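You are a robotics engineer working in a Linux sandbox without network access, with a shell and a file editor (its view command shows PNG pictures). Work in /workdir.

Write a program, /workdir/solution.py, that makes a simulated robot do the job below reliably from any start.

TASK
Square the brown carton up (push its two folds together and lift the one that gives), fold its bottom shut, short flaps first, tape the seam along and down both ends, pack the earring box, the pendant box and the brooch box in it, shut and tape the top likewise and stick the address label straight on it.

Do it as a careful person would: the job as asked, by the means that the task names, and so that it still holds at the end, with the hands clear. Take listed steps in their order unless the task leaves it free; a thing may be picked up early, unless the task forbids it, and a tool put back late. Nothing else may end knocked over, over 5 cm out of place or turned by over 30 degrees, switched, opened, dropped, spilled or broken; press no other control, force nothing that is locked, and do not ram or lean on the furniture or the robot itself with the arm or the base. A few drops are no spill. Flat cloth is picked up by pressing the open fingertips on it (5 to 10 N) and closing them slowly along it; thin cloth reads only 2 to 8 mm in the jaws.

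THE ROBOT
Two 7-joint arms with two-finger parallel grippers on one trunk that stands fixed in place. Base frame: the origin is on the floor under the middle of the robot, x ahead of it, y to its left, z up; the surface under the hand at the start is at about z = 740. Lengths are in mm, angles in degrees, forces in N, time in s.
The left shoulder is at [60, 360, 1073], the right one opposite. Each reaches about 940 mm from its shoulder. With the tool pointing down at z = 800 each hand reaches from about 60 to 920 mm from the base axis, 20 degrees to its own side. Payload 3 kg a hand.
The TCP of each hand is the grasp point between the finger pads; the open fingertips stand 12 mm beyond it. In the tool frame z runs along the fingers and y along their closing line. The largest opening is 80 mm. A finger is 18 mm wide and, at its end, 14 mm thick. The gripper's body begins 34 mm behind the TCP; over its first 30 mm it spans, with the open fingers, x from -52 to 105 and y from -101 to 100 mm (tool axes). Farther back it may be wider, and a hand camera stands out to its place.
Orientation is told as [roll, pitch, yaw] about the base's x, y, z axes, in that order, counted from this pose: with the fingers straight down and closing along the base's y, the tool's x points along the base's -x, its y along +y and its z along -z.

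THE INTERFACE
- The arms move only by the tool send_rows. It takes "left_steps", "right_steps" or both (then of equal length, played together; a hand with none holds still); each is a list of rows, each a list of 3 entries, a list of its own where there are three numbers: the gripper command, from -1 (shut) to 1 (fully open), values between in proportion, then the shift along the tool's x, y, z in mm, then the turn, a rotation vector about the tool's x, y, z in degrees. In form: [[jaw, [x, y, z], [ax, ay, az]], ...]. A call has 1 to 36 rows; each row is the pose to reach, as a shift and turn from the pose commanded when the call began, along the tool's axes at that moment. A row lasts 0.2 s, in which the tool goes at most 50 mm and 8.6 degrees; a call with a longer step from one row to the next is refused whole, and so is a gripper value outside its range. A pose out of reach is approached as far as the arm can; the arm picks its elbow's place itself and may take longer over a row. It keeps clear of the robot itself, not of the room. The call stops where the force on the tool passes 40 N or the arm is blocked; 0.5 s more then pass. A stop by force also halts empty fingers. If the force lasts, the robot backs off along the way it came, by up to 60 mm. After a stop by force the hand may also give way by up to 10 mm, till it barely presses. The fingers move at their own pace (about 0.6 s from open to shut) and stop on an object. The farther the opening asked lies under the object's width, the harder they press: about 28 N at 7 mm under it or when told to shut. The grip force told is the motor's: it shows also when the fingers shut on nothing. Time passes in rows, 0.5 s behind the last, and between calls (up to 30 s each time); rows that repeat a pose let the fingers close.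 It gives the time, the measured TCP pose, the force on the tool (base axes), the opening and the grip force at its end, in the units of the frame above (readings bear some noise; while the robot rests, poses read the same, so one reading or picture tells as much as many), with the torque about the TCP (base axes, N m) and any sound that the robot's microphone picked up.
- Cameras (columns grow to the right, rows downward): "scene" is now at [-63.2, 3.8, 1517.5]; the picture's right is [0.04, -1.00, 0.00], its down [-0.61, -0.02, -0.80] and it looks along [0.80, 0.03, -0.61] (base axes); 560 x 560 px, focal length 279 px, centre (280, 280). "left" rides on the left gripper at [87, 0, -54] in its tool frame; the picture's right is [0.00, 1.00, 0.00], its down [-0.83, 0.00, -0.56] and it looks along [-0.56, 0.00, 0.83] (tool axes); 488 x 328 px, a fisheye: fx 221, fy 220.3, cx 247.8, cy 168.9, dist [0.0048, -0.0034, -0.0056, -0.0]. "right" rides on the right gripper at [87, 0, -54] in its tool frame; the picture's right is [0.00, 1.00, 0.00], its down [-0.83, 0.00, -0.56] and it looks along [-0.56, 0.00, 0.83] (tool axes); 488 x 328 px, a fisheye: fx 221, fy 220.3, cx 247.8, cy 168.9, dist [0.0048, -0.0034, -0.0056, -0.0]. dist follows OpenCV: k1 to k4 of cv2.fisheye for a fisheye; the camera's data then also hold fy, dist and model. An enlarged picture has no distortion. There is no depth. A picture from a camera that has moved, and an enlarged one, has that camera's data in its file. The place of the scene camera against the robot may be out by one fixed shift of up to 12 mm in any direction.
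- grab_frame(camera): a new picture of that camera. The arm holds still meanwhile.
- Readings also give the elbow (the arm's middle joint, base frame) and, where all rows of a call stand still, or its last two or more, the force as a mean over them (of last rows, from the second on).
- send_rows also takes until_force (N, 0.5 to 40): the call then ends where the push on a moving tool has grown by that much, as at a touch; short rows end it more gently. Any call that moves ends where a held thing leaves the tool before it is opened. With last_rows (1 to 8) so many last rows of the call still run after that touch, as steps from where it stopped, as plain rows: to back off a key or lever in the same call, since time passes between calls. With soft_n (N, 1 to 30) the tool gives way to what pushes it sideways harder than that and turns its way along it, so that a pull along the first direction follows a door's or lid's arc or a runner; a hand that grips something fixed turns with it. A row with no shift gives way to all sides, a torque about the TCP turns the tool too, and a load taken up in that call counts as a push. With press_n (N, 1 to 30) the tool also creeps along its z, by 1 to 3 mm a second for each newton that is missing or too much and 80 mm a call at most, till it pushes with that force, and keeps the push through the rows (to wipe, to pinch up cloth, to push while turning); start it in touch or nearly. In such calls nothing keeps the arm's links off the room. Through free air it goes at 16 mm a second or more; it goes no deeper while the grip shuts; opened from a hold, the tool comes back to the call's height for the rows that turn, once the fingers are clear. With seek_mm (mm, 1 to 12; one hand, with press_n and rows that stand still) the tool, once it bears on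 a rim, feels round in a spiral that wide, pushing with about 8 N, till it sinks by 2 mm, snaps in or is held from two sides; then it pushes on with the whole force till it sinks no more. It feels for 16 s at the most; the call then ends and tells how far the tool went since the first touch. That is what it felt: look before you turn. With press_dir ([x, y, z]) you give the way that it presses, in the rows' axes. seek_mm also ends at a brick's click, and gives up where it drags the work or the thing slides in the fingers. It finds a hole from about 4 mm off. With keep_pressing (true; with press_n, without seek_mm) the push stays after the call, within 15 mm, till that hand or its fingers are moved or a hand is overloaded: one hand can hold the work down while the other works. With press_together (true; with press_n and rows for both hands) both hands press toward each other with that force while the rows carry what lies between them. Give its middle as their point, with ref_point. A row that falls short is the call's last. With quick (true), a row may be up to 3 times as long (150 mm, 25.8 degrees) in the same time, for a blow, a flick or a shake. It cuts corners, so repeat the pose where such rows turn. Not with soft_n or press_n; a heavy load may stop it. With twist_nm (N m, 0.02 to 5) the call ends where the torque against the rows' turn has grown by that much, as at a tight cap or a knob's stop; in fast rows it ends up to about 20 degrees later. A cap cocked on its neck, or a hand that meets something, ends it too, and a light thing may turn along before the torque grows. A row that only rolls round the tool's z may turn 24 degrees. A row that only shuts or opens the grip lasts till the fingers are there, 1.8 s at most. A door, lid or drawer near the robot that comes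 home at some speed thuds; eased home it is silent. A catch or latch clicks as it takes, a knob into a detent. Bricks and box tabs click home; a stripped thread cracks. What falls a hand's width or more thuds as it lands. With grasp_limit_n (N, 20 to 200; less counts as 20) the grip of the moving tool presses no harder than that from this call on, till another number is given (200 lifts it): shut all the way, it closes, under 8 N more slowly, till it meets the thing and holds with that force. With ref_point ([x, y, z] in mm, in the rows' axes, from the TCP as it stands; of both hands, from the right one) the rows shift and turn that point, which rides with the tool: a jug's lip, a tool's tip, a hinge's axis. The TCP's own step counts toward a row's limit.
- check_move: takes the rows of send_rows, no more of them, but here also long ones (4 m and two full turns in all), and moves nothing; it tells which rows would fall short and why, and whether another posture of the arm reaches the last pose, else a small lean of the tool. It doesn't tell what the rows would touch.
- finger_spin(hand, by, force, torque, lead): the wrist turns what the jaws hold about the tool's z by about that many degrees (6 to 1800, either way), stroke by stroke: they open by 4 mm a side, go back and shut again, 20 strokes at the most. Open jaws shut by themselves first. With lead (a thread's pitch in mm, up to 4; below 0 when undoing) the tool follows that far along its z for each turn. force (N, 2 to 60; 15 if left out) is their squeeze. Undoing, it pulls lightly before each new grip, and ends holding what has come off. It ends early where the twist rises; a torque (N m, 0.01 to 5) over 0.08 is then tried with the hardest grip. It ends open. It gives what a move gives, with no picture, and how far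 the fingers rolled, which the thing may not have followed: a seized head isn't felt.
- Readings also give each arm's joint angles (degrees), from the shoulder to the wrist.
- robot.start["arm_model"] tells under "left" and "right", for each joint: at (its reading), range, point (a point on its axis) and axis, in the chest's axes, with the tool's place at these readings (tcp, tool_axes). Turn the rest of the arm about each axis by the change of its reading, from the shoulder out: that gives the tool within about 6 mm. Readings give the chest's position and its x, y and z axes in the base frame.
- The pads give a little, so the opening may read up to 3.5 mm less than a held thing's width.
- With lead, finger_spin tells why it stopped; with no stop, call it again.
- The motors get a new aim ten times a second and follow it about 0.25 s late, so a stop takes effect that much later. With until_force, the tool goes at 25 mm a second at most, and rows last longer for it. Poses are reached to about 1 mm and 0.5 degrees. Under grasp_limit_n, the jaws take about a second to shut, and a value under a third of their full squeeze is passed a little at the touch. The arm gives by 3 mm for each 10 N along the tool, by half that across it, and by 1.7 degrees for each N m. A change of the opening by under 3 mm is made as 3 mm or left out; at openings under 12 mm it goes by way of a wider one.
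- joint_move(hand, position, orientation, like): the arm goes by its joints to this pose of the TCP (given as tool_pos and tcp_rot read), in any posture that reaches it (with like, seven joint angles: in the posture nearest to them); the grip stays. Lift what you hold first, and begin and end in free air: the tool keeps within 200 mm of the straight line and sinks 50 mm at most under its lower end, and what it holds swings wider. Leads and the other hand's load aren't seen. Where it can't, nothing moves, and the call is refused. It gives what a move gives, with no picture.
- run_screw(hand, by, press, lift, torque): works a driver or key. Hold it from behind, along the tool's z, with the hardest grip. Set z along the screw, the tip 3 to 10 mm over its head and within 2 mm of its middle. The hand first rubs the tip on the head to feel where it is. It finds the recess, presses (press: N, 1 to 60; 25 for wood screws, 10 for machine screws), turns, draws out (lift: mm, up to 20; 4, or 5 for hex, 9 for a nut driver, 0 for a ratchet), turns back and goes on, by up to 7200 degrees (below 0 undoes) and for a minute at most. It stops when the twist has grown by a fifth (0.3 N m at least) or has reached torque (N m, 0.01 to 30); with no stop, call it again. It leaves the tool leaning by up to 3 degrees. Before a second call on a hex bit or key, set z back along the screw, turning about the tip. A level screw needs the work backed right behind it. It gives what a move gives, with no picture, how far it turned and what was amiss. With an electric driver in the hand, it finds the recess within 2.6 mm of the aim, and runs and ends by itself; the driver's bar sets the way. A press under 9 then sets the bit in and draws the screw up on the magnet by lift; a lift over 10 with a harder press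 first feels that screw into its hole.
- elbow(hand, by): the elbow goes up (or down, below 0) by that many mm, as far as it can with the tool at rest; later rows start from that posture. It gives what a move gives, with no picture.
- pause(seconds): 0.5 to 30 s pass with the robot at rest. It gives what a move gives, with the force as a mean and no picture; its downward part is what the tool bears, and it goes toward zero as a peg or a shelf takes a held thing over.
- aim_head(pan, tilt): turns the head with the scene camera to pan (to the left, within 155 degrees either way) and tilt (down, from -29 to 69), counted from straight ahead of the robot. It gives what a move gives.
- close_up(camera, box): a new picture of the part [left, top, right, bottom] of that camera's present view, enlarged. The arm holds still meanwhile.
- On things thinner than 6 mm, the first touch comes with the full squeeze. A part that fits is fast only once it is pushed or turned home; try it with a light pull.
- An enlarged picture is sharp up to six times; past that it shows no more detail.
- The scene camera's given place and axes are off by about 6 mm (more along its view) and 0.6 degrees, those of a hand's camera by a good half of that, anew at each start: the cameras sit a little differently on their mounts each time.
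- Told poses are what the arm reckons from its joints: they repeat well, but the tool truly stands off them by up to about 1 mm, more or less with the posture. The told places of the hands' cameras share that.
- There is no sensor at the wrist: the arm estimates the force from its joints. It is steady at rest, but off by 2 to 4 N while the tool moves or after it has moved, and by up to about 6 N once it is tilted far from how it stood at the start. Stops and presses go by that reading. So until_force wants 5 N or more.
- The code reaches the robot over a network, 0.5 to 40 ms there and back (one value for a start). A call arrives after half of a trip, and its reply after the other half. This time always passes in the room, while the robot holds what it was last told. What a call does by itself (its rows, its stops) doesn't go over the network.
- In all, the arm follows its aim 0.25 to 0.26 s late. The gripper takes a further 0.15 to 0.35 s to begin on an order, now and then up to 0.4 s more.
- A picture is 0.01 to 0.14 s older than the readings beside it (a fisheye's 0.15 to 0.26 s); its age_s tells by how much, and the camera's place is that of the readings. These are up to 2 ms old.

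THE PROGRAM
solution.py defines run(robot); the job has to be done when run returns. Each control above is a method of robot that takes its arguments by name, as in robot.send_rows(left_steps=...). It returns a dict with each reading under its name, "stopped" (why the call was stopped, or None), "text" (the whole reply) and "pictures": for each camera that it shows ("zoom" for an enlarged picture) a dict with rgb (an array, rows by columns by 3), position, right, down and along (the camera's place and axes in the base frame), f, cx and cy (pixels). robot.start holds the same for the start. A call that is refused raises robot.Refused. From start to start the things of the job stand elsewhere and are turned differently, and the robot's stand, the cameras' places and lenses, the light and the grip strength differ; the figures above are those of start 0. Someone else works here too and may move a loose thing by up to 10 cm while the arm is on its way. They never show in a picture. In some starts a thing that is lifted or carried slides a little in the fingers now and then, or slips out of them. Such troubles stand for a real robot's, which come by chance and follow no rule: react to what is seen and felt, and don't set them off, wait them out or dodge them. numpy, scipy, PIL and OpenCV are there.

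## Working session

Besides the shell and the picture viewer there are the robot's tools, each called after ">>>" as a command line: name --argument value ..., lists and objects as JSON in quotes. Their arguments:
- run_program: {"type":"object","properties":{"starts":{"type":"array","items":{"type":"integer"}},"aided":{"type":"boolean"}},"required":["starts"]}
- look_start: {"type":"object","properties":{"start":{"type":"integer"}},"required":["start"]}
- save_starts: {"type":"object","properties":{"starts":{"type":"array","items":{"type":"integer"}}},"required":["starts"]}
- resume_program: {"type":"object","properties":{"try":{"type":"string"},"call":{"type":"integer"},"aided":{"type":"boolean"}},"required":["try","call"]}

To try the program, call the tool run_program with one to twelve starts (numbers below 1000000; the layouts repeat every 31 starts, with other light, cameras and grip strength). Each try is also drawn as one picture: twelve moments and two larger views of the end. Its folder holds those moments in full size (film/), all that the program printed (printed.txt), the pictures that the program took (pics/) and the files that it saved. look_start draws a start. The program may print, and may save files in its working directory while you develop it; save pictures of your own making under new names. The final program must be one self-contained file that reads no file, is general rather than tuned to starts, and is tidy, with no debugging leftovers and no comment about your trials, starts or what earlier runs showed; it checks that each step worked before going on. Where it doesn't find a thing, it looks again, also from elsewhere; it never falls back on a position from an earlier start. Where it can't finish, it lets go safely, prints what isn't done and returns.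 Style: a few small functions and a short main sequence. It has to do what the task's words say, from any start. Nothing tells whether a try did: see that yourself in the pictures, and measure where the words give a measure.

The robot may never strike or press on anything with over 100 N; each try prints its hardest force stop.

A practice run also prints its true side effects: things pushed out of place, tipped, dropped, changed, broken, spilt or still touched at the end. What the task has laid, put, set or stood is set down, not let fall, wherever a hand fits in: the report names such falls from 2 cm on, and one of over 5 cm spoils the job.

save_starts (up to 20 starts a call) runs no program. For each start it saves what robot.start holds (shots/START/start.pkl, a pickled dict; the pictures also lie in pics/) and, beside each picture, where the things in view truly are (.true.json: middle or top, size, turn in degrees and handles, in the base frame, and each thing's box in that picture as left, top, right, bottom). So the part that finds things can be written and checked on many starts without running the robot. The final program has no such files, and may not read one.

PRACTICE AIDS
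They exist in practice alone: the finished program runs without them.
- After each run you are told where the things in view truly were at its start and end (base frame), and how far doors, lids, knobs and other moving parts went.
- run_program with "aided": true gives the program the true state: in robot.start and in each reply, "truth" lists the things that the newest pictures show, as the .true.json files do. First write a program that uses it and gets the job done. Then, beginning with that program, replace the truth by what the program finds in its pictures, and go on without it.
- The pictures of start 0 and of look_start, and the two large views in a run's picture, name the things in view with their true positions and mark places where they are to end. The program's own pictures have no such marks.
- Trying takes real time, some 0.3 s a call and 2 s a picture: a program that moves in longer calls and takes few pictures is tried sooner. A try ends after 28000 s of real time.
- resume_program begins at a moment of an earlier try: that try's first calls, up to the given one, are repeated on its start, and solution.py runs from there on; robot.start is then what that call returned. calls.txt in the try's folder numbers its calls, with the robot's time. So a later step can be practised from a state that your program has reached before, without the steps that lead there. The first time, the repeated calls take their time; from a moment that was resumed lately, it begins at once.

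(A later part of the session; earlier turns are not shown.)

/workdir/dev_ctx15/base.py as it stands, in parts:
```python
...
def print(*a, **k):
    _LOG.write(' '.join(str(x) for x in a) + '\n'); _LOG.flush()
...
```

>>> run_program --starts '[219,220,221,224,225,227,228,230,233,234,235,236]' --aided false

```text
start 219: the program ran to its end; ended at 1023 s after 434 calls; force stops 0; side effects: none; picture: runs/094_start219/film.png
truly, at the start (base frame, mm): brown carton middle [668.0, -182.0, 742.0], turned -97.0 degrees; earring box middle [690.0, -5.0, 755.0], turned 87.0 degrees; brown carton inside top [624.0, -177.0, 818.0], turned -97.0 degrees; pendant box middle [674.0, 206.0, 754.0], turned 101.0 degrees; brooch box middle [812.0, -20.0, 756.0], turned -153.0 degrees; address label middle [852.0, 97.0, 815.0], turned -94.0 degrees; brown carton back wall middle [650.0, -331.0, 751.0], turned to 178.0 degrees (shut 90.0, open 0.0); brown carton back bottom flap middle [562.0, -320.0, 751.0], turned to 0.0 degrees (shut 90.0, open 0.0); brown carton front bottom flap middle [580.0, -171.0, 742.0], turned to 0.0 degrees (shut 90.0, open 0.0); brown carton back top flap middle [738.0, -341.0, 751.0], turned to 0.0 degrees (shut 90.0, open 0.0); brown carton left bottom flap middle [588.0, -137.0, 748.0], turned to 0.0 degrees (shut 90.0, open 0.0); brown carton left wall middle [672.0, -147.0, 748.0], turned to 2.0 degrees (shut 90.0, open 0.0); label feeder middle [878.0, 95.0, 777.0], turned -94.0 degrees; brown carton front top flap middle [756.0, -193.0, 742.0], turned to 0.0 degrees (shut 90.0, open 0.0); brown carton left top flap middle [757.0, -157.0, 748.0], turned to 0.0 degrees (shut 90.0, open 0.0); red tape gun middle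 [730.0, -552.0, 769.0], turned 11.0 degrees
truly, at the end (base frame, mm): brown carton middle [632.0, -259.0, 792.0], turned 176.0 degrees; brooch box middle [635.0, -171.0, 817.0], turned -94.0 degrees; address label middle [641.0, -149.0, 845.0], turned -94.0 degrees; brown carton front top flap middle [635.0, -221.0, 843.0], turned to 90.2 degrees (shut 90.0, open 0.0); brown carton right top flap middle [561.0, -176.0, 839.0], turned to 90.0 degrees (shut 90.0, open 0.0); red tape gun middle [740.0, -552.0, 769.0], turned 11.0 degrees; brown carton right wall middle [523.0, -175.0, 792.0], turned to 87.9 degrees (shut 90.0, open 0.0); brown carton left top flap middle [708.0, -188.0, 839.0], turned to 90.0 degrees (shut 90.0, open 0.0); brown carton back top flap middle [635.0, -143.0, 843.0], turned to 90.3 degrees (shut 90.0, open 0.0)
truly, parts that move: brown carton back wall turns from 90 (shut) to 0 (open) degrees: 178 at the start, 45 to 178 on the way, 92.1 at the end; brown carton back bottom flap turns from 90 (shut) to 0 (open) degrees: 0 at the start, 0 to 90.3 on the way, 90 at the end; brown carton front bottom flap turns from 90 (shut) to 0 (open) degrees: 0 at the start, 0 to 90.3 on the way, 90 at the end; brown carton back top flap turns from 90 (shut) to 0 (open) degrees: 0 at the start, -95.9 to 90.3 on the way, 90.3 at the end; brown carton left bottom flap turns from 90 (shut) to 0 (open) degrees: 0 at the start, 0 to 165.5 on the way, 89.7 at the end; brown carton left wall turns from 90 (shut) to 0 (open) degrees: 2 at the start, 2 to 135 on the way, 87.9 at the end; brown carton front top flap turns from 90 (shut) to 0 (open) degrees: 0 at the start, -95.4 to 90.3 on the way, 90.2 at the end; brown carton left top flap turns from 90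 (shut) to 0 (open) degrees: 0 at the start, 0 to 166.1 on the way, 90 at the end
The carton is packed, taped and labelled.

start 220: the program ran to its end; ended at 992 s after 424 calls; force stops 0; side effects: none; picture: runs/094_start220/film.png
truly, at the start (base frame, mm): brown carton middle [680.0, -186.0, 742.0], turned -74.0 degrees; earring box middle [620.0, 41.0, 755.0], turned 161.0 degrees; brown carton inside top [637.0, -198.0, 818.0], turned -74.0 degrees; pendant box middle [681.0, 157.0, 754.0], turned 137.0 degrees; brooch box middle [705.0, -12.0, 756.0], turned 13.0 degrees; address label middle [879.0, 11.0, 815.0], turned -98.0 degrees; brown carton back bottom flap middle [635.0, -354.0, 751.0], turned to 0.0 degrees (shut 90.0, open 0.0); brown carton back wall middle [720.0, -330.0, 751.0], turned to 178.0 degrees (shut 90.0, open 0.0); brown carton front bottom flap middle [594.0, -210.0, 742.0], turned to 0.0 degrees (shut 90.0, open 0.0); brown carton left bottom flap middle [588.0, -175.0, 748.0], turned to 0.0 degrees (shut 90.0, open 0.0); brown carton back top flap middle [806.0, -306.0, 751.0], turned to 0.0 degrees (shut 90.0, open 0.0); brown carton left wall middle [670.0, -152.0, 748.0], turned to 2.0 degrees (shut 90.0, open 0.0); brown carton front top flap middle [765.0, -162.0, 742.0], turned to 0.0 degrees (shut 90.0, open 0.0); brown carton left top flap middle [752.0, -129.0, 748.0], turned to 0.0 degrees (shut 90.0, open 0.0); label feeder middle [905.0, 7.0, 777.0], turned -98.0 degrees; red tape gun middle [722.0, -654.0, 769.0], turned 10.0 degrees
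truly, at the end (base frame, mm): brown carton middle [622.0, -258.0, 792.0], turned 176.0 degrees; brown carton inside top [628.0, -182.0, 748.0], turned 176.0 degrees; brooch box middle [628.0, -175.0, 817.0], turned 85.0 degrees; address label middle [640.0, -147.0, 845.0], turned -94.0 degrees; brown carton front top flap middle [625.0, -220.0, 843.0], turned to 90.2 degrees (shut 90.0, open 0.0); brown carton right top flap middle [553.0, -175.0, 839.0], turned to 90.0 degrees (shut 90.0, open 0.0); brown carton right wall middle [514.0, -173.0, 792.0], turned to 88.3 degrees (shut 90.0, open 0.0); red tape gun middle [730.0, -654.0, 769.0], turned 9.0 degrees; brown carton left top flap middle [699.0, -188.0, 839.0], turned to 90.0 degrees (shut 90.0, open 0.0); brown carton back top flap middle [627.0, -143.0, 843.0], turned to 90.3 degrees (shut 90.0, open 0.0); brown carton front bottom flap middle [625.0, -220.0, 742.0], turned to 90.0 degrees (shut 90.0, open 0.0)
truly, parts that move: brown carton back bottom flap turns from 90 (shut) to 0 (open) degrees: 0 at the start, 0 to 90.3 on the way, 90 at the end; brown carton back wall turns from 90 (shut) to 0 (open) degrees: 178 at the start, 45 to 178 on the way, 91.7 at the end; brown carton front bottom flap turns from 90 (shut) to 0 (open) degrees: 0 at the start, 0 to 90.3 on the way, 90 at the end; brown carton left bottom flap turns from 90 (shut) to 0 (open) degrees: 0 at the start, 0 to 167.6 on the way, 89.7 at the end; brown carton back top flap turns from 90 (shut) to 0 (open) degrees: 0 at the start, -95.2 to 90.3 on the way, 90.3 at the end; brown carton left wall turns from 90 (shut) to 0 (open) degrees: 2 at the start, 2 to 135 on the way, 88.3 at the end; brown carton front top flap turns from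 90 (shut) to 0 (open) degrees: 0 at the start, -95.7 to 90.3 on the way, 90.2 at the end; brown carton left top flap turns from 90 (shut) to 0 (open) degrees: 0 at the start, 0 to 167.4 on the way, 90 at the end
The carton is packed, taped and labelled.

start 221: the program ran to its end; ended at 938 s after 390 calls; force stops 0; side effects: none; picture: runs/094_start221/film.png
truly, at the start (base frame, mm): brown carton middle [715.0, -120.0, 742.0], turned -90.0 degrees; earring box middle [723.0, 204.0, 755.0], turned 68.0 degrees; brown carton inside top [670.0, -120.0, 818.0], turned -90.0 degrees; pendant box middle [587.0, 212.0, 754.0], turned 167.0 degrees; brooch box middle [691.0, 111.0, 756.0], turned 172.0 degrees; address label middle [840.0, 135.0, 815.0], turned -90.0 degrees; brown carton back bottom flap middle [626.0, -270.0, 751.0], turned to 0.0 degrees (shut 90.0, open 0.0); brown carton front bottom flap middle [626.0, -120.0, 742.0], turned to 0.0 degrees (shut 90.0, open 0.0); brown carton left bottom flap middle [630.0, -85.0, 748.0], turned to 0.0 degrees (shut 90.0, open 0.0); brown carton back wall middle [715.0, -270.0, 751.0], turned to 178.0 degrees (shut 90.0, open 0.0); brown carton left wall middle [715.0, -85.0, 748.0], turned to 2.0 degrees (shut 90.0, open 0.0); label feeder middle [866.0, 135.0, 777.0], turned -90.0 degrees; brown carton back top flap middle [804.0, -270.0, 751.0], turned to 0.0 degrees (shut 90.0, open 0.0)
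truly, at the end (base frame, mm): brown carton middle [630.0, -226.0, 792.0], turned 175.0 degrees; brooch box middle [635.0, -143.0, 817.0], turned 85.0 degrees; address label middle [635.0, -116.0, 845.0], turned -95.0 degrees; brown carton front top flap middle [633.0, -188.0, 843.0], turned to 90.2 degrees (shut 90.0, open 0.0); red tape gun middle [761.0, -519.0, 769.0], turned 9.0 degrees; brown carton right top flap middle [560.0, -142.0, 839.0], turned to 90.0 degrees (shut 90.0, open 0.0); brown carton right wall middle [522.0, -140.0, 792.0], turned to 88.1 degrees (shut 90.0, open 0.0)
truly, parts that move: brown carton back bottom flap turns from 90 (shut) to 0 (open) degrees: 0 at the start, 0 to 90.3 on the way, 90 at the end; brown carton front bottom flap turns from 90 (shut) to 0 (open) degrees: 0 at the start, 0 to 90.3 on the way, 90 at the end; brown carton left bottom flap turns from 90 (shut) to 0 (open) degrees: 0 at the start, 0 to 168.2 on the way, 89.7 at the end; brown carton back wall turns from 90 (shut) to 0 (open) degrees: 178 at the start, 45 to 178 on the way, 91.9 at the end; brown carton left wall turns from 90 (shut) to 0 (open) degrees: 2 at the start, 2 to 135 on the way, 88.1 at the end; brown carton back top flap turns from 90 (shut) to 0 (open) degrees: 0 at the start, -95.5 to 90.3 on the way, 90.3 at the end; brown carton right bottom flap turns from 90 (shut) to 0 (open) degrees: -0 at the start, -0 to 163.7 on the way, 89.8 at the end; brown carton front top flap turns from 90 (shut) to 0 (open) degrees: 0 at the start, -96.3 to 90.3 on the way, 90.2 at the end
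The carton is packed, taped and labelled.

start 224: the program ran to its end; ended at 962 s after 403 calls; force stops 0; side effects: none; picture: runs/094_start224/film.png
truly, at the start (base frame, mm): brown carton middle [715.0, -220.0, 742.0], turned -90.0 degrees; earring box middle [597.0, 0.0, 755.0], turned -44.0 degrees; brown carton inside top [670.0, -220.0, 818.0], turned -90.0 degrees; pendant box middle [584.0, 166.0, 754.0], turned -99.0 degrees; brooch box middle [735.0, 62.0, 756.0], turned -167.0 degrees; address label middle [840.0, 35.0, 815.0], turned -90.0 degrees; brown carton back bottom flap middle [626.0, -370.0, 751.0], turned to 0.0 degrees (shut 90.0, open 0.0); brown carton front bottom flap middle [626.0, -220.0, 742.0], turned to 0.0 degrees (shut 90.0, open 0.0); brown carton left bottom flap middle [630.0, -185.0, 748.0], turned to 0.0 degrees (shut 90.0, open 0.0); brown carton back wall middle [715.0, -370.0, 751.0], turned to 178.0 degrees (shut 90.0, open 0.0); brown carton left wall middle [715.0, -185.0, 748.0], turned to 2.0 degrees (shut 90.0, open 0.0); label feeder middle [866.0, 35.0, 777.0], turned -90.0 degrees
truly, at the end (base frame, mm): brown carton middle [631.0, -245.0, 792.0], turned 176.0 degrees; brown carton inside top [637.0, -168.0, 748.0], turned 176.0 degrees; brooch box middle [635.0, -161.0, 817.0], turned -95.0 degrees; address label middle [644.0, -136.0, 845.0], turned -94.0 degrees; brown carton front top flap middle [634.0, -207.0, 843.0], turned to 90.2 degrees (shut 90.0, open 0.0); brown carton right top flap middle [562.0, -162.0, 839.0], turned to 90.0 degrees (shut 90.0, open 0.0); brown carton right wall middle [524.0, -160.0, 792.0], turned to 88.5 degrees (shut 90.0, open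 0.0); red tape gun middle [760.0, -619.0, 769.0], turned 9.0 degrees; brown carton left top flap middle [709.0, -174.0, 839.0], turned to 90.0 degrees (shut 90.0, open 0.0); brown carton front bottom flap middle [634.0, -207.0, 742.0], turned to 90.0 degrees (shut 90.0, open 0.0); brown carton back top flap middle [636.0, -129.0, 843.0], turned to 90.3 degrees (shut 90.0, open 0.0)
truly, parts that move: brown carton back bottom flap turns from 90 (shut) to 0 (open) degrees: 0 at the start, 0 to 90.3 on the way, 90 at the end; brown carton front bottom flap turns from 90 (shut) to 0 (open) degrees: 0 at the start, 0 to 90.3 on the way, 90 at the end; brown carton left bottom flap turns from 90 (shut) to 0 (open) degrees: 0 at the start, 0 to 165 on the way, 89.7 at the end; brown carton back wall turns from 90 (shut) to 0 (open) degrees: 178 at the start, 45 to 178 on the way, 91.5 at the end; brown carton left wall turns from 90 (shut) to 0 (open) degrees: 2 at the start, 2 to 135 on the way, 88.5 at the end; brown carton right bottom flap turns from 90 (shut) to 0 (open) degrees: -0 at the start, -0 to 165.5 on the way, 89.8 at the end; brown carton back top flap turns from 90 (shut) to 0 (open) degrees: 0 at the start, -97 to 90.3 on the way, 90.3 at the end; brown carton front top flap turns from 90 (shut) to 0 (open) degrees: 0 at the start, -95.3 to 90.4 on the way, 90.2 at the end
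The carton is packed, taped and labelled.

start 225: the program ran to its end; ended at 1000 s after 440 calls; force stops 0; side effects: none; picture: runs/094_start225/film.png
truly, at the start (base frame, mm): brown carton middle [743.0, -186.0, 742.0], turned -96.0 degrees; earring box middle [611.0, 24.0, 755.0], turned 179.0 degrees; brown carton inside top [699.0, -181.0, 818.0], turned -96.0 degrees; pendant box middle [630.0, 181.0, 754.0], turned 76.0 degrees; brooch box middle [747.0, 81.0, 756.0], turned 140.0 degrees; address label middle [869.0, 86.0, 815.0], turned -76.0 degrees; brown carton back bottom flap middle [639.0, -326.0, 751.0], turned to 0.0 degrees (shut 90.0, open 0.0); brown carton front bottom flap middle [655.0, -177.0, 742.0], turned to 0.0 degrees (shut 90.0, open 0.0); brown carton left bottom flap middle [663.0, -142.0, 748.0], turned to 0.0 degrees (shut 90.0, open 0.0); brown carton back wall middle [728.0, -335.0, 751.0], turned to 178.0 degrees (shut 90.0, open 0.0); brown carton left wall middle [747.0, -151.0, 748.0], turned to 2.0 degrees (shut 90.0, open 0.0)
truly, at the end (base frame, mm): brown carton middle [635.0, -258.0, 792.0], turned 176.0 degrees; brooch box middle [640.0, -174.0, 817.0], turned 85.0 degrees; address label middle [638.0, -146.0, 845.0], turned -94.0 degrees; brown carton front top flap middle [638.0, -220.0, 843.0], turned to 90.2 degrees (shut 90.0, open 0.0); brown carton right top flap middle [566.0, -175.0, 839.0], turned to 90.0 degrees (shut 90.0, open 0.0); brown carton right wall middle [527.0, -173.0, 792.0], turned to 88.7 degrees (shut 90.0, open 0.0); red tape gun middle [781.0, -548.0, 769.0], turned 4.0 degrees; brown carton left top flap middle [712.0, -187.0, 839.0], turned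 to 90.0 degrees (shut 90.0, open 0.0); brown carton back top flap middle [640.0, -142.0, 843.0], turned to 90.3 degrees (shut 90.0, open 0.0)
truly, parts that move: brown carton back bottom flap turns from 90 (shut) to 0 (open) degrees: 0 at the start, 0 to 90.3 on the way, 90 at the end; brown carton front bottom flap turns from 90 (shut) to 0 (open) degrees: 0 at the start, 0 to 90.3 on the way, 90 at the end; brown carton left bottom flap turns from 90 (shut) to 0 (open) degrees: 0 at the start, 0 to 164.3 on the way, 89.7 at the end; brown carton back wall turns from 90 (shut) to 0 (open) degrees: 178 at the start, 45 to 178 on the way, 91.3 at the end; brown carton left wall turns from 90 (shut) to 0 (open) degrees: 2 at the start, 2 to 135 on the way, 88.7 at the end; brown carton right bottom flap turns from 90 (shut) to 0 (open) degrees: -0 at the start, -0 to 165.5 on the way, 89.8 at the end; brown carton back top flap turns from 90 (shut) to 0 (open) degrees: 0 at the start, -95.3 to 90.3 on the way, 90.3 at the end; brown carton front top flap turns from 90 (shut) to 0 (open) degrees: 0 at the start, -96 to 90.3 on the way, 90.2 at the end
The carton is packed, taped and labelled.

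start 227: the program ran to its end; ended at 948 s after 384 calls; force stops 0; side effects: none; picture: runs/094_start227/film.png
truly, at the start (base frame, mm): brown carton middle [685.0, -142.0, 742.0], turned -77.0 degrees; earring box middle [770.0, 171.0, 755.0], turned -7.0 degrees; brown carton inside top [642.0, -152.0, 818.0], turned -77.0 degrees; pendant box middle [646.0, 234.0, 754.0], turned -28.0 degrees; brooch box middle [732.0, 32.0, 756.0], turned -172.0 degrees; address label middle [894.0, 125.0, 815.0], turned -110.0 degrees; brown carton left bottom flap middle [594.0, -127.0, 748.0], turned to 0.0 degrees (shut 90.0, open 0.0); brown carton front bottom flap middle [598.0, -162.0, 742.0], turned to 0.0 degrees (shut 90.0, open 0.0); brown carton back bottom flap middle [633.0, -308.0, 751.0], turned to 0.0 degrees (shut 90.0, open 0.0); brown carton left wall middle [677.0, -107.0, 748.0], turned to 2.0 degrees (shut 90.0, open 0.0); brown carton back wall middle [719.0, -288.0, 751.0], turned to 178.0 degrees (shut 90.0, open 0.0); brown carton left top flap middle [760.0, -88.0, 748.0], turned to 0.0 degrees (shut 90.0, open 0.0); brown carton front top flap middle [771.0, -121.0, 742.0], turned to 0.0 degrees (shut 90.0, open 0.0); brown carton back top flap middle [806.0, -267.0, 751.0], turned to 0.0 degrees (shut 90.0, open 0.0)
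truly, at the end (base frame, mm): brown carton middle [670.0, -161.0, 792.0], turned 168.0 degrees; brown carton inside top [686.0, -86.0, 748.0], turned 168.0 degrees; brooch box middle [686.0, -77.0, 817.0], turned -103.0 degrees; address label middle [691.0, -53.0, 845.0], turned -102.0 degrees; red tape gun middle [785.0, -454.0, 769.0], turned 10.0 degrees
truly, parts that move: brown carton left bottom flap turns from 90 (shut) to 0 (open) degrees: 0 at the start, 0 to 168.2 on the way, 89.7 at the end; brown carton front bottom flap turns from 90 (shut) to 0 (open) degrees: 0 at the start, 0 to 90.3 on the way, 90 at the end; brown carton back bottom flap turns from 90 (shut) to 0 (open) degrees: 0 at the start, 0 to 90.3 on the way, 90 at the end; brown carton left wall turns from 90 (shut) to 0 (open) degrees: 2 at the start, 2 to 135 on the way, 88.1 at the end; brown carton back wall turns from 90 (shut) to 0 (open) degrees: 178 at the start, 45 to 178 on the way, 91.9 at the end; brown carton left top flap turns from 90 (shut) to 0 (open) degrees: 0 at the start, 0 to 164.6 on the way, 90 at the end; brown carton front top flap turns from 90 (shut) to 0 (open) degrees: 0 at the start, -95.2 to 90.3 on the way, 90.2 at the end; brown carton back top flap turns from 90 (shut) to 0 (open) degrees: 0 at the start, -96.6 to 90.3 on the way, 90.3 at the end
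The carton is packed, taped and labelled.

start 228: the program ran to its end; ended at 926 s after 362 calls; force stops 0; side effects: none; picture: runs/094_start228/film.png
truly, at the start (base frame, mm): brown carton middle [668.0, -186.0, 742.0], turned -97.0 degrees; earring box middle [620.0, 12.0, 755.0], turned -56.0 degrees; brown carton inside top [624.0, -181.0, 818.0], turned -97.0 degrees; pendant box middle [629.0, 164.0, 754.0], turned -16.0 degrees; brooch box middle [713.0, 211.0, 756.0], turned -84.0 degrees; address label middle [772.0, 64.0, 815.0], turned -87.0 degrees; brown carton back bottom flap middle [563.0, -324.0, 751.0], turned to 0.0 degrees (shut 90.0, open 0.0); brown carton front bottom flap middle [580.0, -176.0, 742.0], turned to 0.0 degrees (shut 90.0, open 0.0); brown carton left bottom flap middle [588.0, -141.0, 748.0], turned to 0.0 degrees (shut 90.0, open 0.0); label feeder middle [798.0, 66.0, 777.0], turned -87.0 degrees; brown carton back wall middle [651.0, -335.0, 751.0], turned to 178.0 degrees (shut 90.0, open 0.0); brown carton left wall middle [673.0, -151.0, 748.0], turned to 2.0 degrees (shut 90.0, open 0.0); brown carton back top flap middle [739.0, -345.0, 751.0], turned to 0.0 degrees (shut 90.0, open 0.0); brown carton front top flap middle [757.0, -197.0, 742.0], turned to 0.0 degrees (shut 90.0, open 0.0); brown carton left top flap middle [757.0, -161.0, 748.0], turned to 0.0 degrees (shut 90.0, open 0.0)
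truly, at the end (base frame, mm): brown carton middle [632.0, -251.0, 792.0], turned 176.0 degrees; brooch box middle [635.0, -165.0, 817.0], turned -95.0 degrees; address label middle [645.0, -142.0, 845.0], turned -94.0 degrees; brown carton front top flap middle [635.0, -213.0, 843.0], turned to 90.2 degrees (shut 90.0, open 0.0); brown carton right top flap middle [562.0, -168.0, 839.0], turned to 90.0 degrees (shut 90.0, open 0.0); brown carton right wall middle [524.0, -166.0, 792.0], turned to 88.4 degrees (shut 90.0, open 0.0); red tape gun middle [766.0, -617.0, 769.0], turned -1.0 degrees; brown carton left top flap middle [709.0, -181.0, 839.0], turned to 90.0 degrees (shut 90.0, open 0.0); brown carton back top flap middle [636.0, -136.0, 843.0], turned to 90.3 degrees (shut 90.0, open 0.0)
truly, parts that move: brown carton back bottom flap turns from 90 (shut) to 0 (open) degrees: 0 at the start, 0 to 90.3 on the way, 90 at the end; brown carton front bottom flap turns from 90 (shut) to 0 (open) degrees: 0 at the start, 0 to 90.3 on the way, 90 at the end; brown carton left bottom flap turns from 90 (shut) to 0 (open) degrees: 0 at the start, 0 to 165.7 on the way, 89.7 at the end; brown carton back wall turns from 90 (shut) to 0 (open) degrees: 178 at the start, 45 to 178 on the way, 91.6 at the end; brown carton left wall turns from 90 (shut) to 0 (open) degrees: 2 at the start, 2 to 135 on the way, 88.4 at the end; brown carton back top flap turns from 90 (shut) to 0 (open) degrees: 0 at the start, -95 to 90.3 on the way, 90.3 at the end; brown carton front top flap turns from 90 (shut) to 0 (open) degrees: 0 at the start, -96.2 to 90.3 on the way, 90.2 at the end; brown carton left top flap turns from 90 (shut) to 0 (open) degrees: 0 at the start, 0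 to 160.5 on the way, 90 at the end
The carton is packed, taped and labelled.

start 230: the program ran to its end; ended at 939 s after 409 calls; force stops 0; side effects: none; picture: runs/094_start230/film.png
truly, at the start (base frame, mm): earring box middle [730.0, 163.0, 755.0], turned 152.0 degrees; brown carton inside top [670.0, -120.0, 818.0], turned -90.0 degrees; pendant box middle [567.0, 192.0, 754.0], turned 3.0 degrees; brooch box middle [584.0, 65.0, 756.0], turned -54.0 degrees; address label middle [840.0, 135.0, 815.0], turned -90.0 degrees; brown carton back bottom flap middle [626.0, -270.0, 751.0], turned to 0.0 degrees (shut 90.0, open 0.0); brown carton back wall middle [715.0, -270.0, 751.0], turned to 178.0 degrees (shut 90.0, open 0.0); brown carton back top flap middle [804.0, -270.0, 751.0], turned to 0.0 degrees (shut 90.0, open 0.0); brown carton front bottom flap middle [626.0, -120.0, 742.0], turned to 0.0 degrees (shut 90.0, open 0.0); brown carton left bottom flap middle [630.0, -85.0, 748.0], turned to 0.0 degrees (shut 90.0, open 0.0); red tape gun middle [749.0, -521.0, 769.0], turned 10.0 degrees; brown carton left wall middle [715.0, -85.0, 748.0], turned to 2.0 degrees (shut 90.0, open 0.0); brown carton front top flap middle [804.0, -120.0, 742.0], turned to 0.0 degrees (shut 90.0, open 0.0); brown carton left top flap middle [800.0, -85.0, 748.0], turned to 0.0 degrees (shut 90.0, open 0.0)
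truly, at the end (base frame, mm): brown carton middle [627.0, -226.0, 792.0], turned 174.0 degrees; brooch box middle [634.0, -139.0, 817.0], turned 85.0 degrees; address label middle [641.0, -115.0, 845.0], turned -96.0 degrees; brown carton front top flap middle [631.0, -188.0, 843.0], turned to 90.2 degrees (shut 90.0, open 0.0); red tape gun middle [760.0, -518.0, 769.0], turned 9.0 degrees; brown carton right top flap middle [559.0, -141.0, 839.0], turned to 90.0 degrees (shut 90.0, open 0.0); brown carton right wall middle [521.0, -138.0, 792.0], turned to 88.3 degrees (shut 90.0, open 0.0)
truly, parts that move: brown carton back bottom flap turns from 90 (shut) to 0 (open) degrees: 0 at the start, 0 to 90.3 on the way, 90 at the end; brown carton back wall turns from 90 (shut) to 0 (open) degrees: 178 at the start, 45 to 178 on the way, 91.7 at the end; brown carton back top flap turns from 90 (shut) to 0 (open) degrees: 0 at the start, -95.4 to 90.3 on the way, 90.3 at the end; brown carton front bottom flap turns from 90 (shut) to 0 (open) degrees: 0 at the start, 0 to 90.3 on the way, 90 at the end; brown carton left bottom flap turns from 90 (shut) to 0 (open) degrees: 0 at the start, 0 to 166.6 on the way, 89.7 at the end; brown carton left wall turns from 90 (shut) to 0 (open) degrees: 2 at the start, 2 to 135 on the way, 88.3 at the end; brown carton front top flap turns from 90 (shut) to 0 (open) degrees: 0 at the start, -96.7 to 90.3 on the way, 90.2 at the end; brown carton left top flap turns from 90 (shut) to 0 (open) degrees: 0 at the start, 0 to 167.7 on the way, 90 at the end
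The carton is packed, taped and labelled.

start 233: the program ran to its end; ended at 591 s after 370 calls; force stops 0; side effects: none; picture: runs/094_start233/film.png
truly, at the start (base frame, mm): earring box middle [702.0, 27.0, 755.0], turned -179.0 degrees; brown carton inside top [628.0, -308.0, 818.0], turned -87.0 degrees; pendant box middle [624.0, -46.0, 754.0], turned 7.0 degrees; brooch box middle [757.0, -133.0, 756.0], turned -164.0 degrees; address label middle [858.0, -4.0, 815.0], turned -89.0 degrees; brown carton front bottom flap middle [583.0, -311.0, 742.0], turned to 0.0 degrees (shut 90.0, open 0.0); brown carton left bottom flap middle [585.0, -276.0, 748.0], turned to 0.0 degrees (shut 90.0, open 0.0); brown carton back bottom flap middle [592.0, -461.0, 751.0], turned to 0.0 degrees (shut 90.0, open 0.0); brown carton left wall middle [670.0, -271.0, 748.0], turned to 2.0 degrees (shut 90.0, open 0.0); brown carton back wall middle [681.0, -455.0, 751.0], turned to 178.0 degrees (shut 90.0, open 0.0); brown carton left top flap middle [755.0, -266.0, 748.0], turned to 0.0 degrees (shut 90.0, open 0.0); brown carton front top flap middle [761.0, -301.0, 742.0], turned to 0.0 degrees (shut 90.0, open 0.0); brown carton back top flap middle [770.0, -450.0, 751.0], turned to 0.0 degrees (shut 90.0, open 0.0)
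truly, at the end (base frame, mm): brown carton middle [638.0, -96.0, 866.0], turned 174.0 degrees; earring box middle [586.0, 161.0, 755.0], turned -180.0 degrees; brown carton inside top [631.0, -172.0, 911.0], turned 174.0 degrees; pendant box middle [667.0, 160.0, 754.0], turned -90.0 degrees; brooch box middle [756.0, 161.0, 756.0], turned 180.0 degrees; address label middle [858.0, -4.0, 815.0], turned -89.0 degrees; brown carton back bottom flap middle [622.0, -218.0, 940.0], turned to 53.2 degrees (shut 90.0, open 0.0); brown carton back wall middle [619.0, -249.0, 866.0], turned to 91.6 degrees (shut 90.0, open 0.0); brown carton right bottom flap middle [555.0, -166.0, 914.0], turned to 88.3 degrees (shut 90.0, open 0.0); brown carton right wall middle [517.0, -161.0, 866.0], turned to 88.4 degrees (shut 90.0, open 0.0); brown carton back top flap middle [619.0, -248.0, 778.0], turned to 1.2 degrees (shut 90.0, open 0.0); brown carton left bottom flap middle [702.0, -179.0, 914.0], turned to 88.4 degrees (shut 90.0, open 0.0); brown carton front bottom flap middle [635.0, -126.0, 940.0], turned to 53.3 degrees (shut 90.0, open 0.0); brown carton right top flap middle [518.0, -161.0, 782.0], turned to -0.0 degrees (shut 90.0, open 0.0); brown carton left wall middle [740.0, -183.0, 866.0], turned to 88.4 degrees (shut 90.0, open 0.0)
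truly, parts that move: brown carton front bottom flap turns from 90 (shut) to 0 (open) degrees: 0 at the start, 0 to 90.3 on the way, 53.3 at the end; brown carton left bottom flap turns from 90 (shut) to 0 (open) degrees: 0 at the start, 0 to 167.4 on the way, 88.4 at the end; brown carton back bottom flap turns from 90 (shut) to 0 (open) degrees: 0 at the start, 0 to 90.3 on the way, 53.2 at the end; brown carton left wall turns from 90 (shut) to 0 (open) degrees: 2 at the start, 2 to 135 on the way, 88.4 at the end; brown carton back wall turns from 90 (shut) to 0 (open) degrees: 178 at the start, 45 to 178 on the way, 91.6 at the end; brown carton left top flap turns from 90 (shut) to 0 (open) degrees: 0 at the start, 0 to 0 on the way, 0 at the end; brown carton front top flap turns from 90 (shut) to 0 (open) degrees: 0 at the start, 0 to 1.1 on the way, 0.8 at the end; brown carton back top flap turns from 90 (shut) to 0 (open) degrees: 0 at the start, -0.1 to 1.6 on the way, 1.2 at the end
Stopped because the tape gun is not to be seen. Not done: tape the bottom, pack the boxes, fold the top shut, tape the top, stick the label on, put the tape gun back

start 234: the program ran to its end; ended at 1029 s after 442 calls; force stops 1, the hardest at 40 N; side effects: none; picture: runs/094_start234/film.png
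truly, at the start (base frame, mm): brown carton middle [691.0, -157.0, 742.0], turned -94.0 degrees; earring box middle [645.0, 122.0, 755.0], turned 70.0 degrees; brown carton inside top [646.0, -154.0, 818.0], turned -94.0 degrees; pendant box middle [607.0, 253.0, 754.0], turned -72.0 degrees; brooch box middle [717.0, 11.0, 756.0], turned -74.0 degrees; address label middle [812.0, 129.0, 815.0], turned -77.0 degrees; brown carton back bottom flap middle [590.0, -300.0, 751.0], turned to 0.0 degrees (shut 90.0, open 0.0); brown carton front bottom flap middle [602.0, -150.0, 742.0], turned to 0.0 degrees (shut 90.0, open 0.0); brown carton left bottom flap middle [609.0, -116.0, 748.0], turned to 0.0 degrees (shut 90.0, open 0.0); brown carton back wall middle [679.0, -307.0, 751.0], turned to 178.0 degrees (shut 90.0, open 0.0); brown carton left wall middle [693.0, -122.0, 748.0], turned to 2.0 degrees (shut 90.0, open 0.0); brown carton back top flap middle [768.0, -314.0, 751.0], turned to 0.0 degrees (shut 90.0, open 0.0); brown carton front top flap middle [779.0, -164.0, 742.0], turned to 0.0 degrees (shut 90.0, open 0.0); label feeder middle [838.0, 134.0, 777.0], turned -77.0 degrees; brown carton left top flap middle [778.0, -129.0, 748.0], turned to 0.0 degrees (shut 90.0, open 0.0); red tape gun middle [777.0, -512.0, 769.0], turned 8.0 degrees
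truly, at the end (base frame, mm): brown carton middle [598.0, -200.0, 792.0], turned -152.0 degrees; address label middle [540.0, -93.0, 845.0], turned -57.0 degrees; brown carton right top flap middle [494.0, -166.0, 839.0], turned to 90.0 degrees (shut 90.0, open 0.0); brown carton front top flap middle [580.0, -166.0, 843.0], turned to 90.1 degrees (shut 90.0, open 0.0); brown carton right wall middle [461.0, -185.0, 792.0], turned to 88.1 degrees (shut 90.0, open 0.0); red tape gun middle [789.0, -511.0, 769.0], turned 8.0 degrees; brown carton right bottom flap middle [494.0, -166.0, 745.0], turned to 89.7 degrees (shut 90.0, open 0.0)
truly, parts that move: brown carton back bottom flap turns from 90 (shut) to 0 (open) degrees: 0 at the start, 0 to 90.3 on the way, 90 at the end; brown carton front bottom flap turns from 90 (shut) to 0 (open) degrees: 0 at the start, 0 to 90.3 on the way, 90 at the end; brown carton left bottom flap turns from 90 (shut) to 0 (open) degrees: 0 at the start, 0 to 165.2 on the way, 89.7 at the end; brown carton back wall turns from 90 (shut) to 0 (open) degrees: 178 at the start, 45 to 178 on the way, 91.9 at the end; brown carton left wall turns from 90 (shut) to 0 (open) degrees: 2 at the start, 2 to 135 on the way, 88.1 at the end; brown carton back top flap turns from 90 (shut) to 0 (open) degrees: 0 at the start, -98 to 90.3 on the way, 90.3 at the end; brown carton front top flap turns from 90 (shut) to 0 (open) degrees: 0 at the start, -95.4 to 90.4 on the way, 90.1 at the end; brown carton left top flap turns from 90 (shut) to 0 (open) degrees: 0 at the start, 0 to 163.8 on the way, 90 at the end
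The carton is packed, taped and labelled.

start 235: the program ran to its end; ended at 1089 s after 463 calls; force stops 0; side effects: none; picture: runs/094_start235/film.png
truly, at the start (base frame, mm): brown carton middle [730.0, -295.0, 742.0], turned -95.0 degrees; earring box middle [663.0, -113.0, 755.0], turned -16.0 degrees; brown carton inside top [686.0, -292.0, 818.0], turned -95.0 degrees; pendant box middle [736.0, 106.0, 754.0], turned 92.0 degrees; brooch box middle [608.0, 17.0, 756.0], turned 22.0 degrees; address label middle [856.0, 11.0, 815.0], turned -83.0 degrees; brown carton back bottom flap middle [629.0, -437.0, 751.0], turned to 0.0 degrees (shut 90.0, open 0.0); brown carton front bottom flap middle [642.0, -288.0, 742.0], turned to 0.0 degrees (shut 90.0, open 0.0); brown carton left bottom flap middle [649.0, -253.0, 748.0], turned to 0.0 degrees (shut 90.0, open 0.0); brown carton back wall middle [717.0, -445.0, 751.0], turned to 178.0 degrees (shut 90.0, open 0.0); brown carton left wall middle [733.0, -260.0, 748.0], turned to 2.0 degrees (shut 90.0, open 0.0); brown carton back top flap middle [806.0, -452.0, 751.0], turned to 0.0 degrees (shut 90.0, open 0.0); brown carton left top flap middle [818.0, -268.0, 748.0], turned to 0.0 degrees (shut 90.0, open 0.0); brown carton front top flap middle [819.0, -303.0, 742.0], turned to 0.0 degrees (shut 90.0, open 0.0); label feeder middle [881.0, 15.0, 777.0], turned -83.0 degrees
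truly, at the end (base frame, mm): brown carton middle [629.0, -247.0, 792.0], turned 175.0 degrees; brown carton inside top [635.0, -171.0, 748.0], turned 175.0 degrees; brooch box middle [622.0, -163.0, 817.0], turned 85.0 degrees; address label middle [638.0, -137.0, 845.0], turned -95.0 degrees; brown carton front top flap middle [632.0, -209.0, 843.0], turned to 90.2 degrees (shut 90.0, open 0.0); brown carton right top flap middle [559.0, -164.0, 839.0], turned to 90.0 degrees (shut 90.0, open 0.0); brown carton right wall middle [521.0, -162.0, 792.0], turned to 88.0 degrees (shut 90.0, open 0.0); brown carton left top flap middle [706.0, -178.0, 839.0], turned to 90.0 degrees (shut 90.0, open 0.0); brown carton front bottom flap middle [632.0, -209.0, 742.0], turned to 90.0 degrees (shut 90.0, open 0.0); brown carton back top flap middle [633.0, -132.0, 843.0], turned to 90.3 degrees (shut 90.0, open 0.0); red tape gun middle [765.0, -677.0, 769.0], turned 0.0 degrees
truly, parts that move: brown carton back bottom flap turns from 90 (shut) to 0 (open) degrees: 0 at the start, 0 to 90.3 on the way, 90 at the end; brown carton front bottom flap turns from 90 (shut) to 0 (open) degrees: 0 at the start, 0 to 90.3 on the way, 90 at the end; brown carton left bottom flap turns from 90 (shut) to 0 (open) degrees: 0 at the start, 0 to 162.6 on the way, 89.7 at the end; brown carton back wall turns from 90 (shut) to 0 (open) degrees: 178 at the start, 45 to 178 on the way, 92 at the end; brown carton left wall turns from 90 (shut) to 0 (open) degrees: 2 at the start, 2 to 135 on the way, 88 at the end; brown carton back top flap turns from 90 (shut) to 0 (open) degrees: 0 at the start, -97.6 to 90.3 on the way, 90.3 at the end; brown carton left top flap turns from 90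 (shut) to 0 (open) degrees: 0 at the start, 0 to 163.5 on the way, 90 at the end; brown carton front top flap turns from 90 (shut) to 0 (open) degrees: 0 at the start, -94.7 to 90.3 on the way, 90.2 at the end
The carton is packed, taped and labelled.

start 236: the program ran to its end; ended at 912 s after 350 calls; force stops 0; side effects: none; picture: runs/094_start236/film.png
truly, at the start (base frame, mm): brown carton middle [667.0, -108.0, 742.0], turned -96.0 degrees; earring box middle [712.0, 117.0, 755.0], turned -134.0 degrees; brown carton inside top [623.0, -103.0, 818.0], turned -96.0 degrees; pendant box middle [626.0, 237.0, 754.0], turned -95.0 degrees; brooch box middle [585.0, 345.0, 756.0], turned -108.0 degrees; address label middle [801.0, 240.0, 815.0], turned -79.0 degrees; brown carton back bottom flap middle [562.0, -247.0, 751.0], turned to 0.0 degrees (shut 90.0, open 0.0); brown carton back wall middle [651.0, -257.0, 751.0], turned to 178.0 degrees (shut 90.0, open 0.0); brown carton front bottom flap middle [579.0, -98.0, 742.0], turned to 0.0 degrees (shut 90.0, open 0.0); brown carton left bottom flap middle [587.0, -63.0, 748.0], turned to 0.0 degrees (shut 90.0, open 0.0); brown carton left wall middle [671.0, -73.0, 748.0], turned to 2.0 degrees (shut 90.0, open 0.0); brown carton back top flap middle [739.0, -266.0, 751.0], turned to 0.0 degrees (shut 90.0, open 0.0); brown carton front top flap middle [756.0, -118.0, 742.0], turned to 0.0 degrees (shut 90.0, open 0.0); brown carton left top flap middle [756.0, -82.0, 748.0], turned to 0.0 degrees (shut 90.0, open 0.0); label feeder middle [826.0, 245.0, 777.0], turned -79.0 degrees
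truly, at the end (base frame, mm): brown carton middle [628.0, -197.0, 792.0], turned 175.0 degrees; brooch box middle [626.0, -113.0, 817.0], turned -94.0 degrees; address label middle [637.0, -85.0, 845.0], turned -95.0 degrees; red tape gun middle [771.0, -491.0, 769.0], turned 12.0 degrees; brown carton front top flap middle [631.0, -159.0, 843.0], turned to 90.2 degrees (shut 90.0, open 0.0); brown carton right top flap middle [559.0, -112.0, 839.0], turned to 90.0 degrees (shut 90.0, open 0.0)
truly, parts that move: brown carton back bottom flap turns from 90 (shut) to 0 (open) degrees: 0 at the start, 0 to 90.3 on the way, 90 at the end; brown carton back wall turns from 90 (shut) to 0 (open) degrees: 178 at the start, 45 to 178 on the way, 92.1 at the end; brown carton front bottom flap turns from 90 (shut) to 0 (open) degrees: 0 at the start, -0.1 to 90.3 on the way, 90 at the end; brown carton left bottom flap turns from 90 (shut) to 0 (open) degrees: 0 at the start, 0 to 167.9 on the way, 89.7 at the end; brown carton left wall turns from 90 (shut) to 0 (open) degrees: 2 at the start, 2 to 135 on the way, 87.9 at the end; brown carton back top flap turns from 90 (shut) to 0 (open) degrees: 0 at the start, -95.6 to 90.3 on the way, 90.3 at the end; brown carton front top flap turns from 90 (shut) to 0 (open) degrees: 0 at the start, -96.2 to 90.3 on the way, 90.2 at the end; brown carton left top flap turns from 90 (shut) to 0 (open) degrees: 0 at the start, 0 to 164 on the way, 90 at the end
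The carton is packed, taped and labelled.
```

```bash
cd /workdir; head -3 runs/094_start233/calls.txt | cut -c1-200; grep -n -i "stop" runs/094_start233/calls.txt runs/094_start234/calls.txt | cut -c1-300; tail -75 runs/094_start233/calls.txt | cut -c1-110 | head -60; ls runs/094_start233/pics | grep png | tail -14
```

```text
1 3.8 s send_rows
2 3.8 s close_up
3 10.9 s send_rows
296 445.3 s send_rows
297 445.4 s close_up
298 447.6 s close_up
299 449.8 s send_rows
300 450.8 s pause
301 450.8 s grab_frame
302 453.4 s send_rows
303 454.4 s pause
304 454.4 s grab_frame
305 457.6 s send_rows
306 459.9 s send_rows
307 461.9 s send_rows
308 463.0 s send_rows
309 463.0 s close_up
310 470.1 s send_rows
311 475.6 s send_rows
312 481.1 s send_rows
313 482.6 s send_rows
314 484.4 s send_rows
315 487.1 s send_rows
316 489.1 s send_rows
317 491.8 s send_rows
318 493.8 s send_rows
319 500.6 s send_rows
320 501.8 s send_rows
321 503.5 s send_rows
322 504.9 s send_rows
323 510.4 s send_rows
324 511.6 s joint_move
325 512.7 s send_rows
326 512.8 s close_up
327 515.3 s close_up
328 517.6 s send_rows
329 518.6 s pause
330 518.6 s grab_frame
331 520.6 s send_rows
332 521.6 s pause
333 521.6 s grab_frame
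334 524.7 s send_rows
335 527.0 s send_rows
336 528.9 s send_rows
337 529.9 s send_rows
338 529.9 s close_up
339 537.0 s send_rows
340 541.9 s send_rows
341 547.4 s send_rows
342 549.1 s send_rows
343 551.0 s send_rows
344 553.0 s send_rows
345 554.9 s send_rows
346 559.9 s send_rows
347 560.6 s joint_move
348 561.8 s send_rows
349 561.8 s close_up
350 564.5 s close_up
351 566.6 s send_rows
352 567.7 s pause
353 567.7 s grab_frame
354 569.5 s send_rows
355 570.5 s pause
340_right.png
345_zoom.png
364_zoom.png
365_zoom.png
368_right.png
371_right.png
376_zoom.png
388_zoom.png
389_zoom.png
392_right.png
396_right.png
399_right.png
402_right.png
405_right.png
```

```bash
cd /workdir && python3 -c "
import cv2
for s in (233,234):
    im=cv2.imread(f'runs/094_start{s}/film.png'); print(im.shape)
    cv2.imwrite(f'm{s%2}.png' if s%2 else 'm.png', cv2.resize(im,None,fx=1200/max(im.shape),fy=1200/max(im.shape),interpolation=cv2.INTER_AREA))
"
```

```text
(1000, 1280, 3)
(1000, 1280, 3)
```

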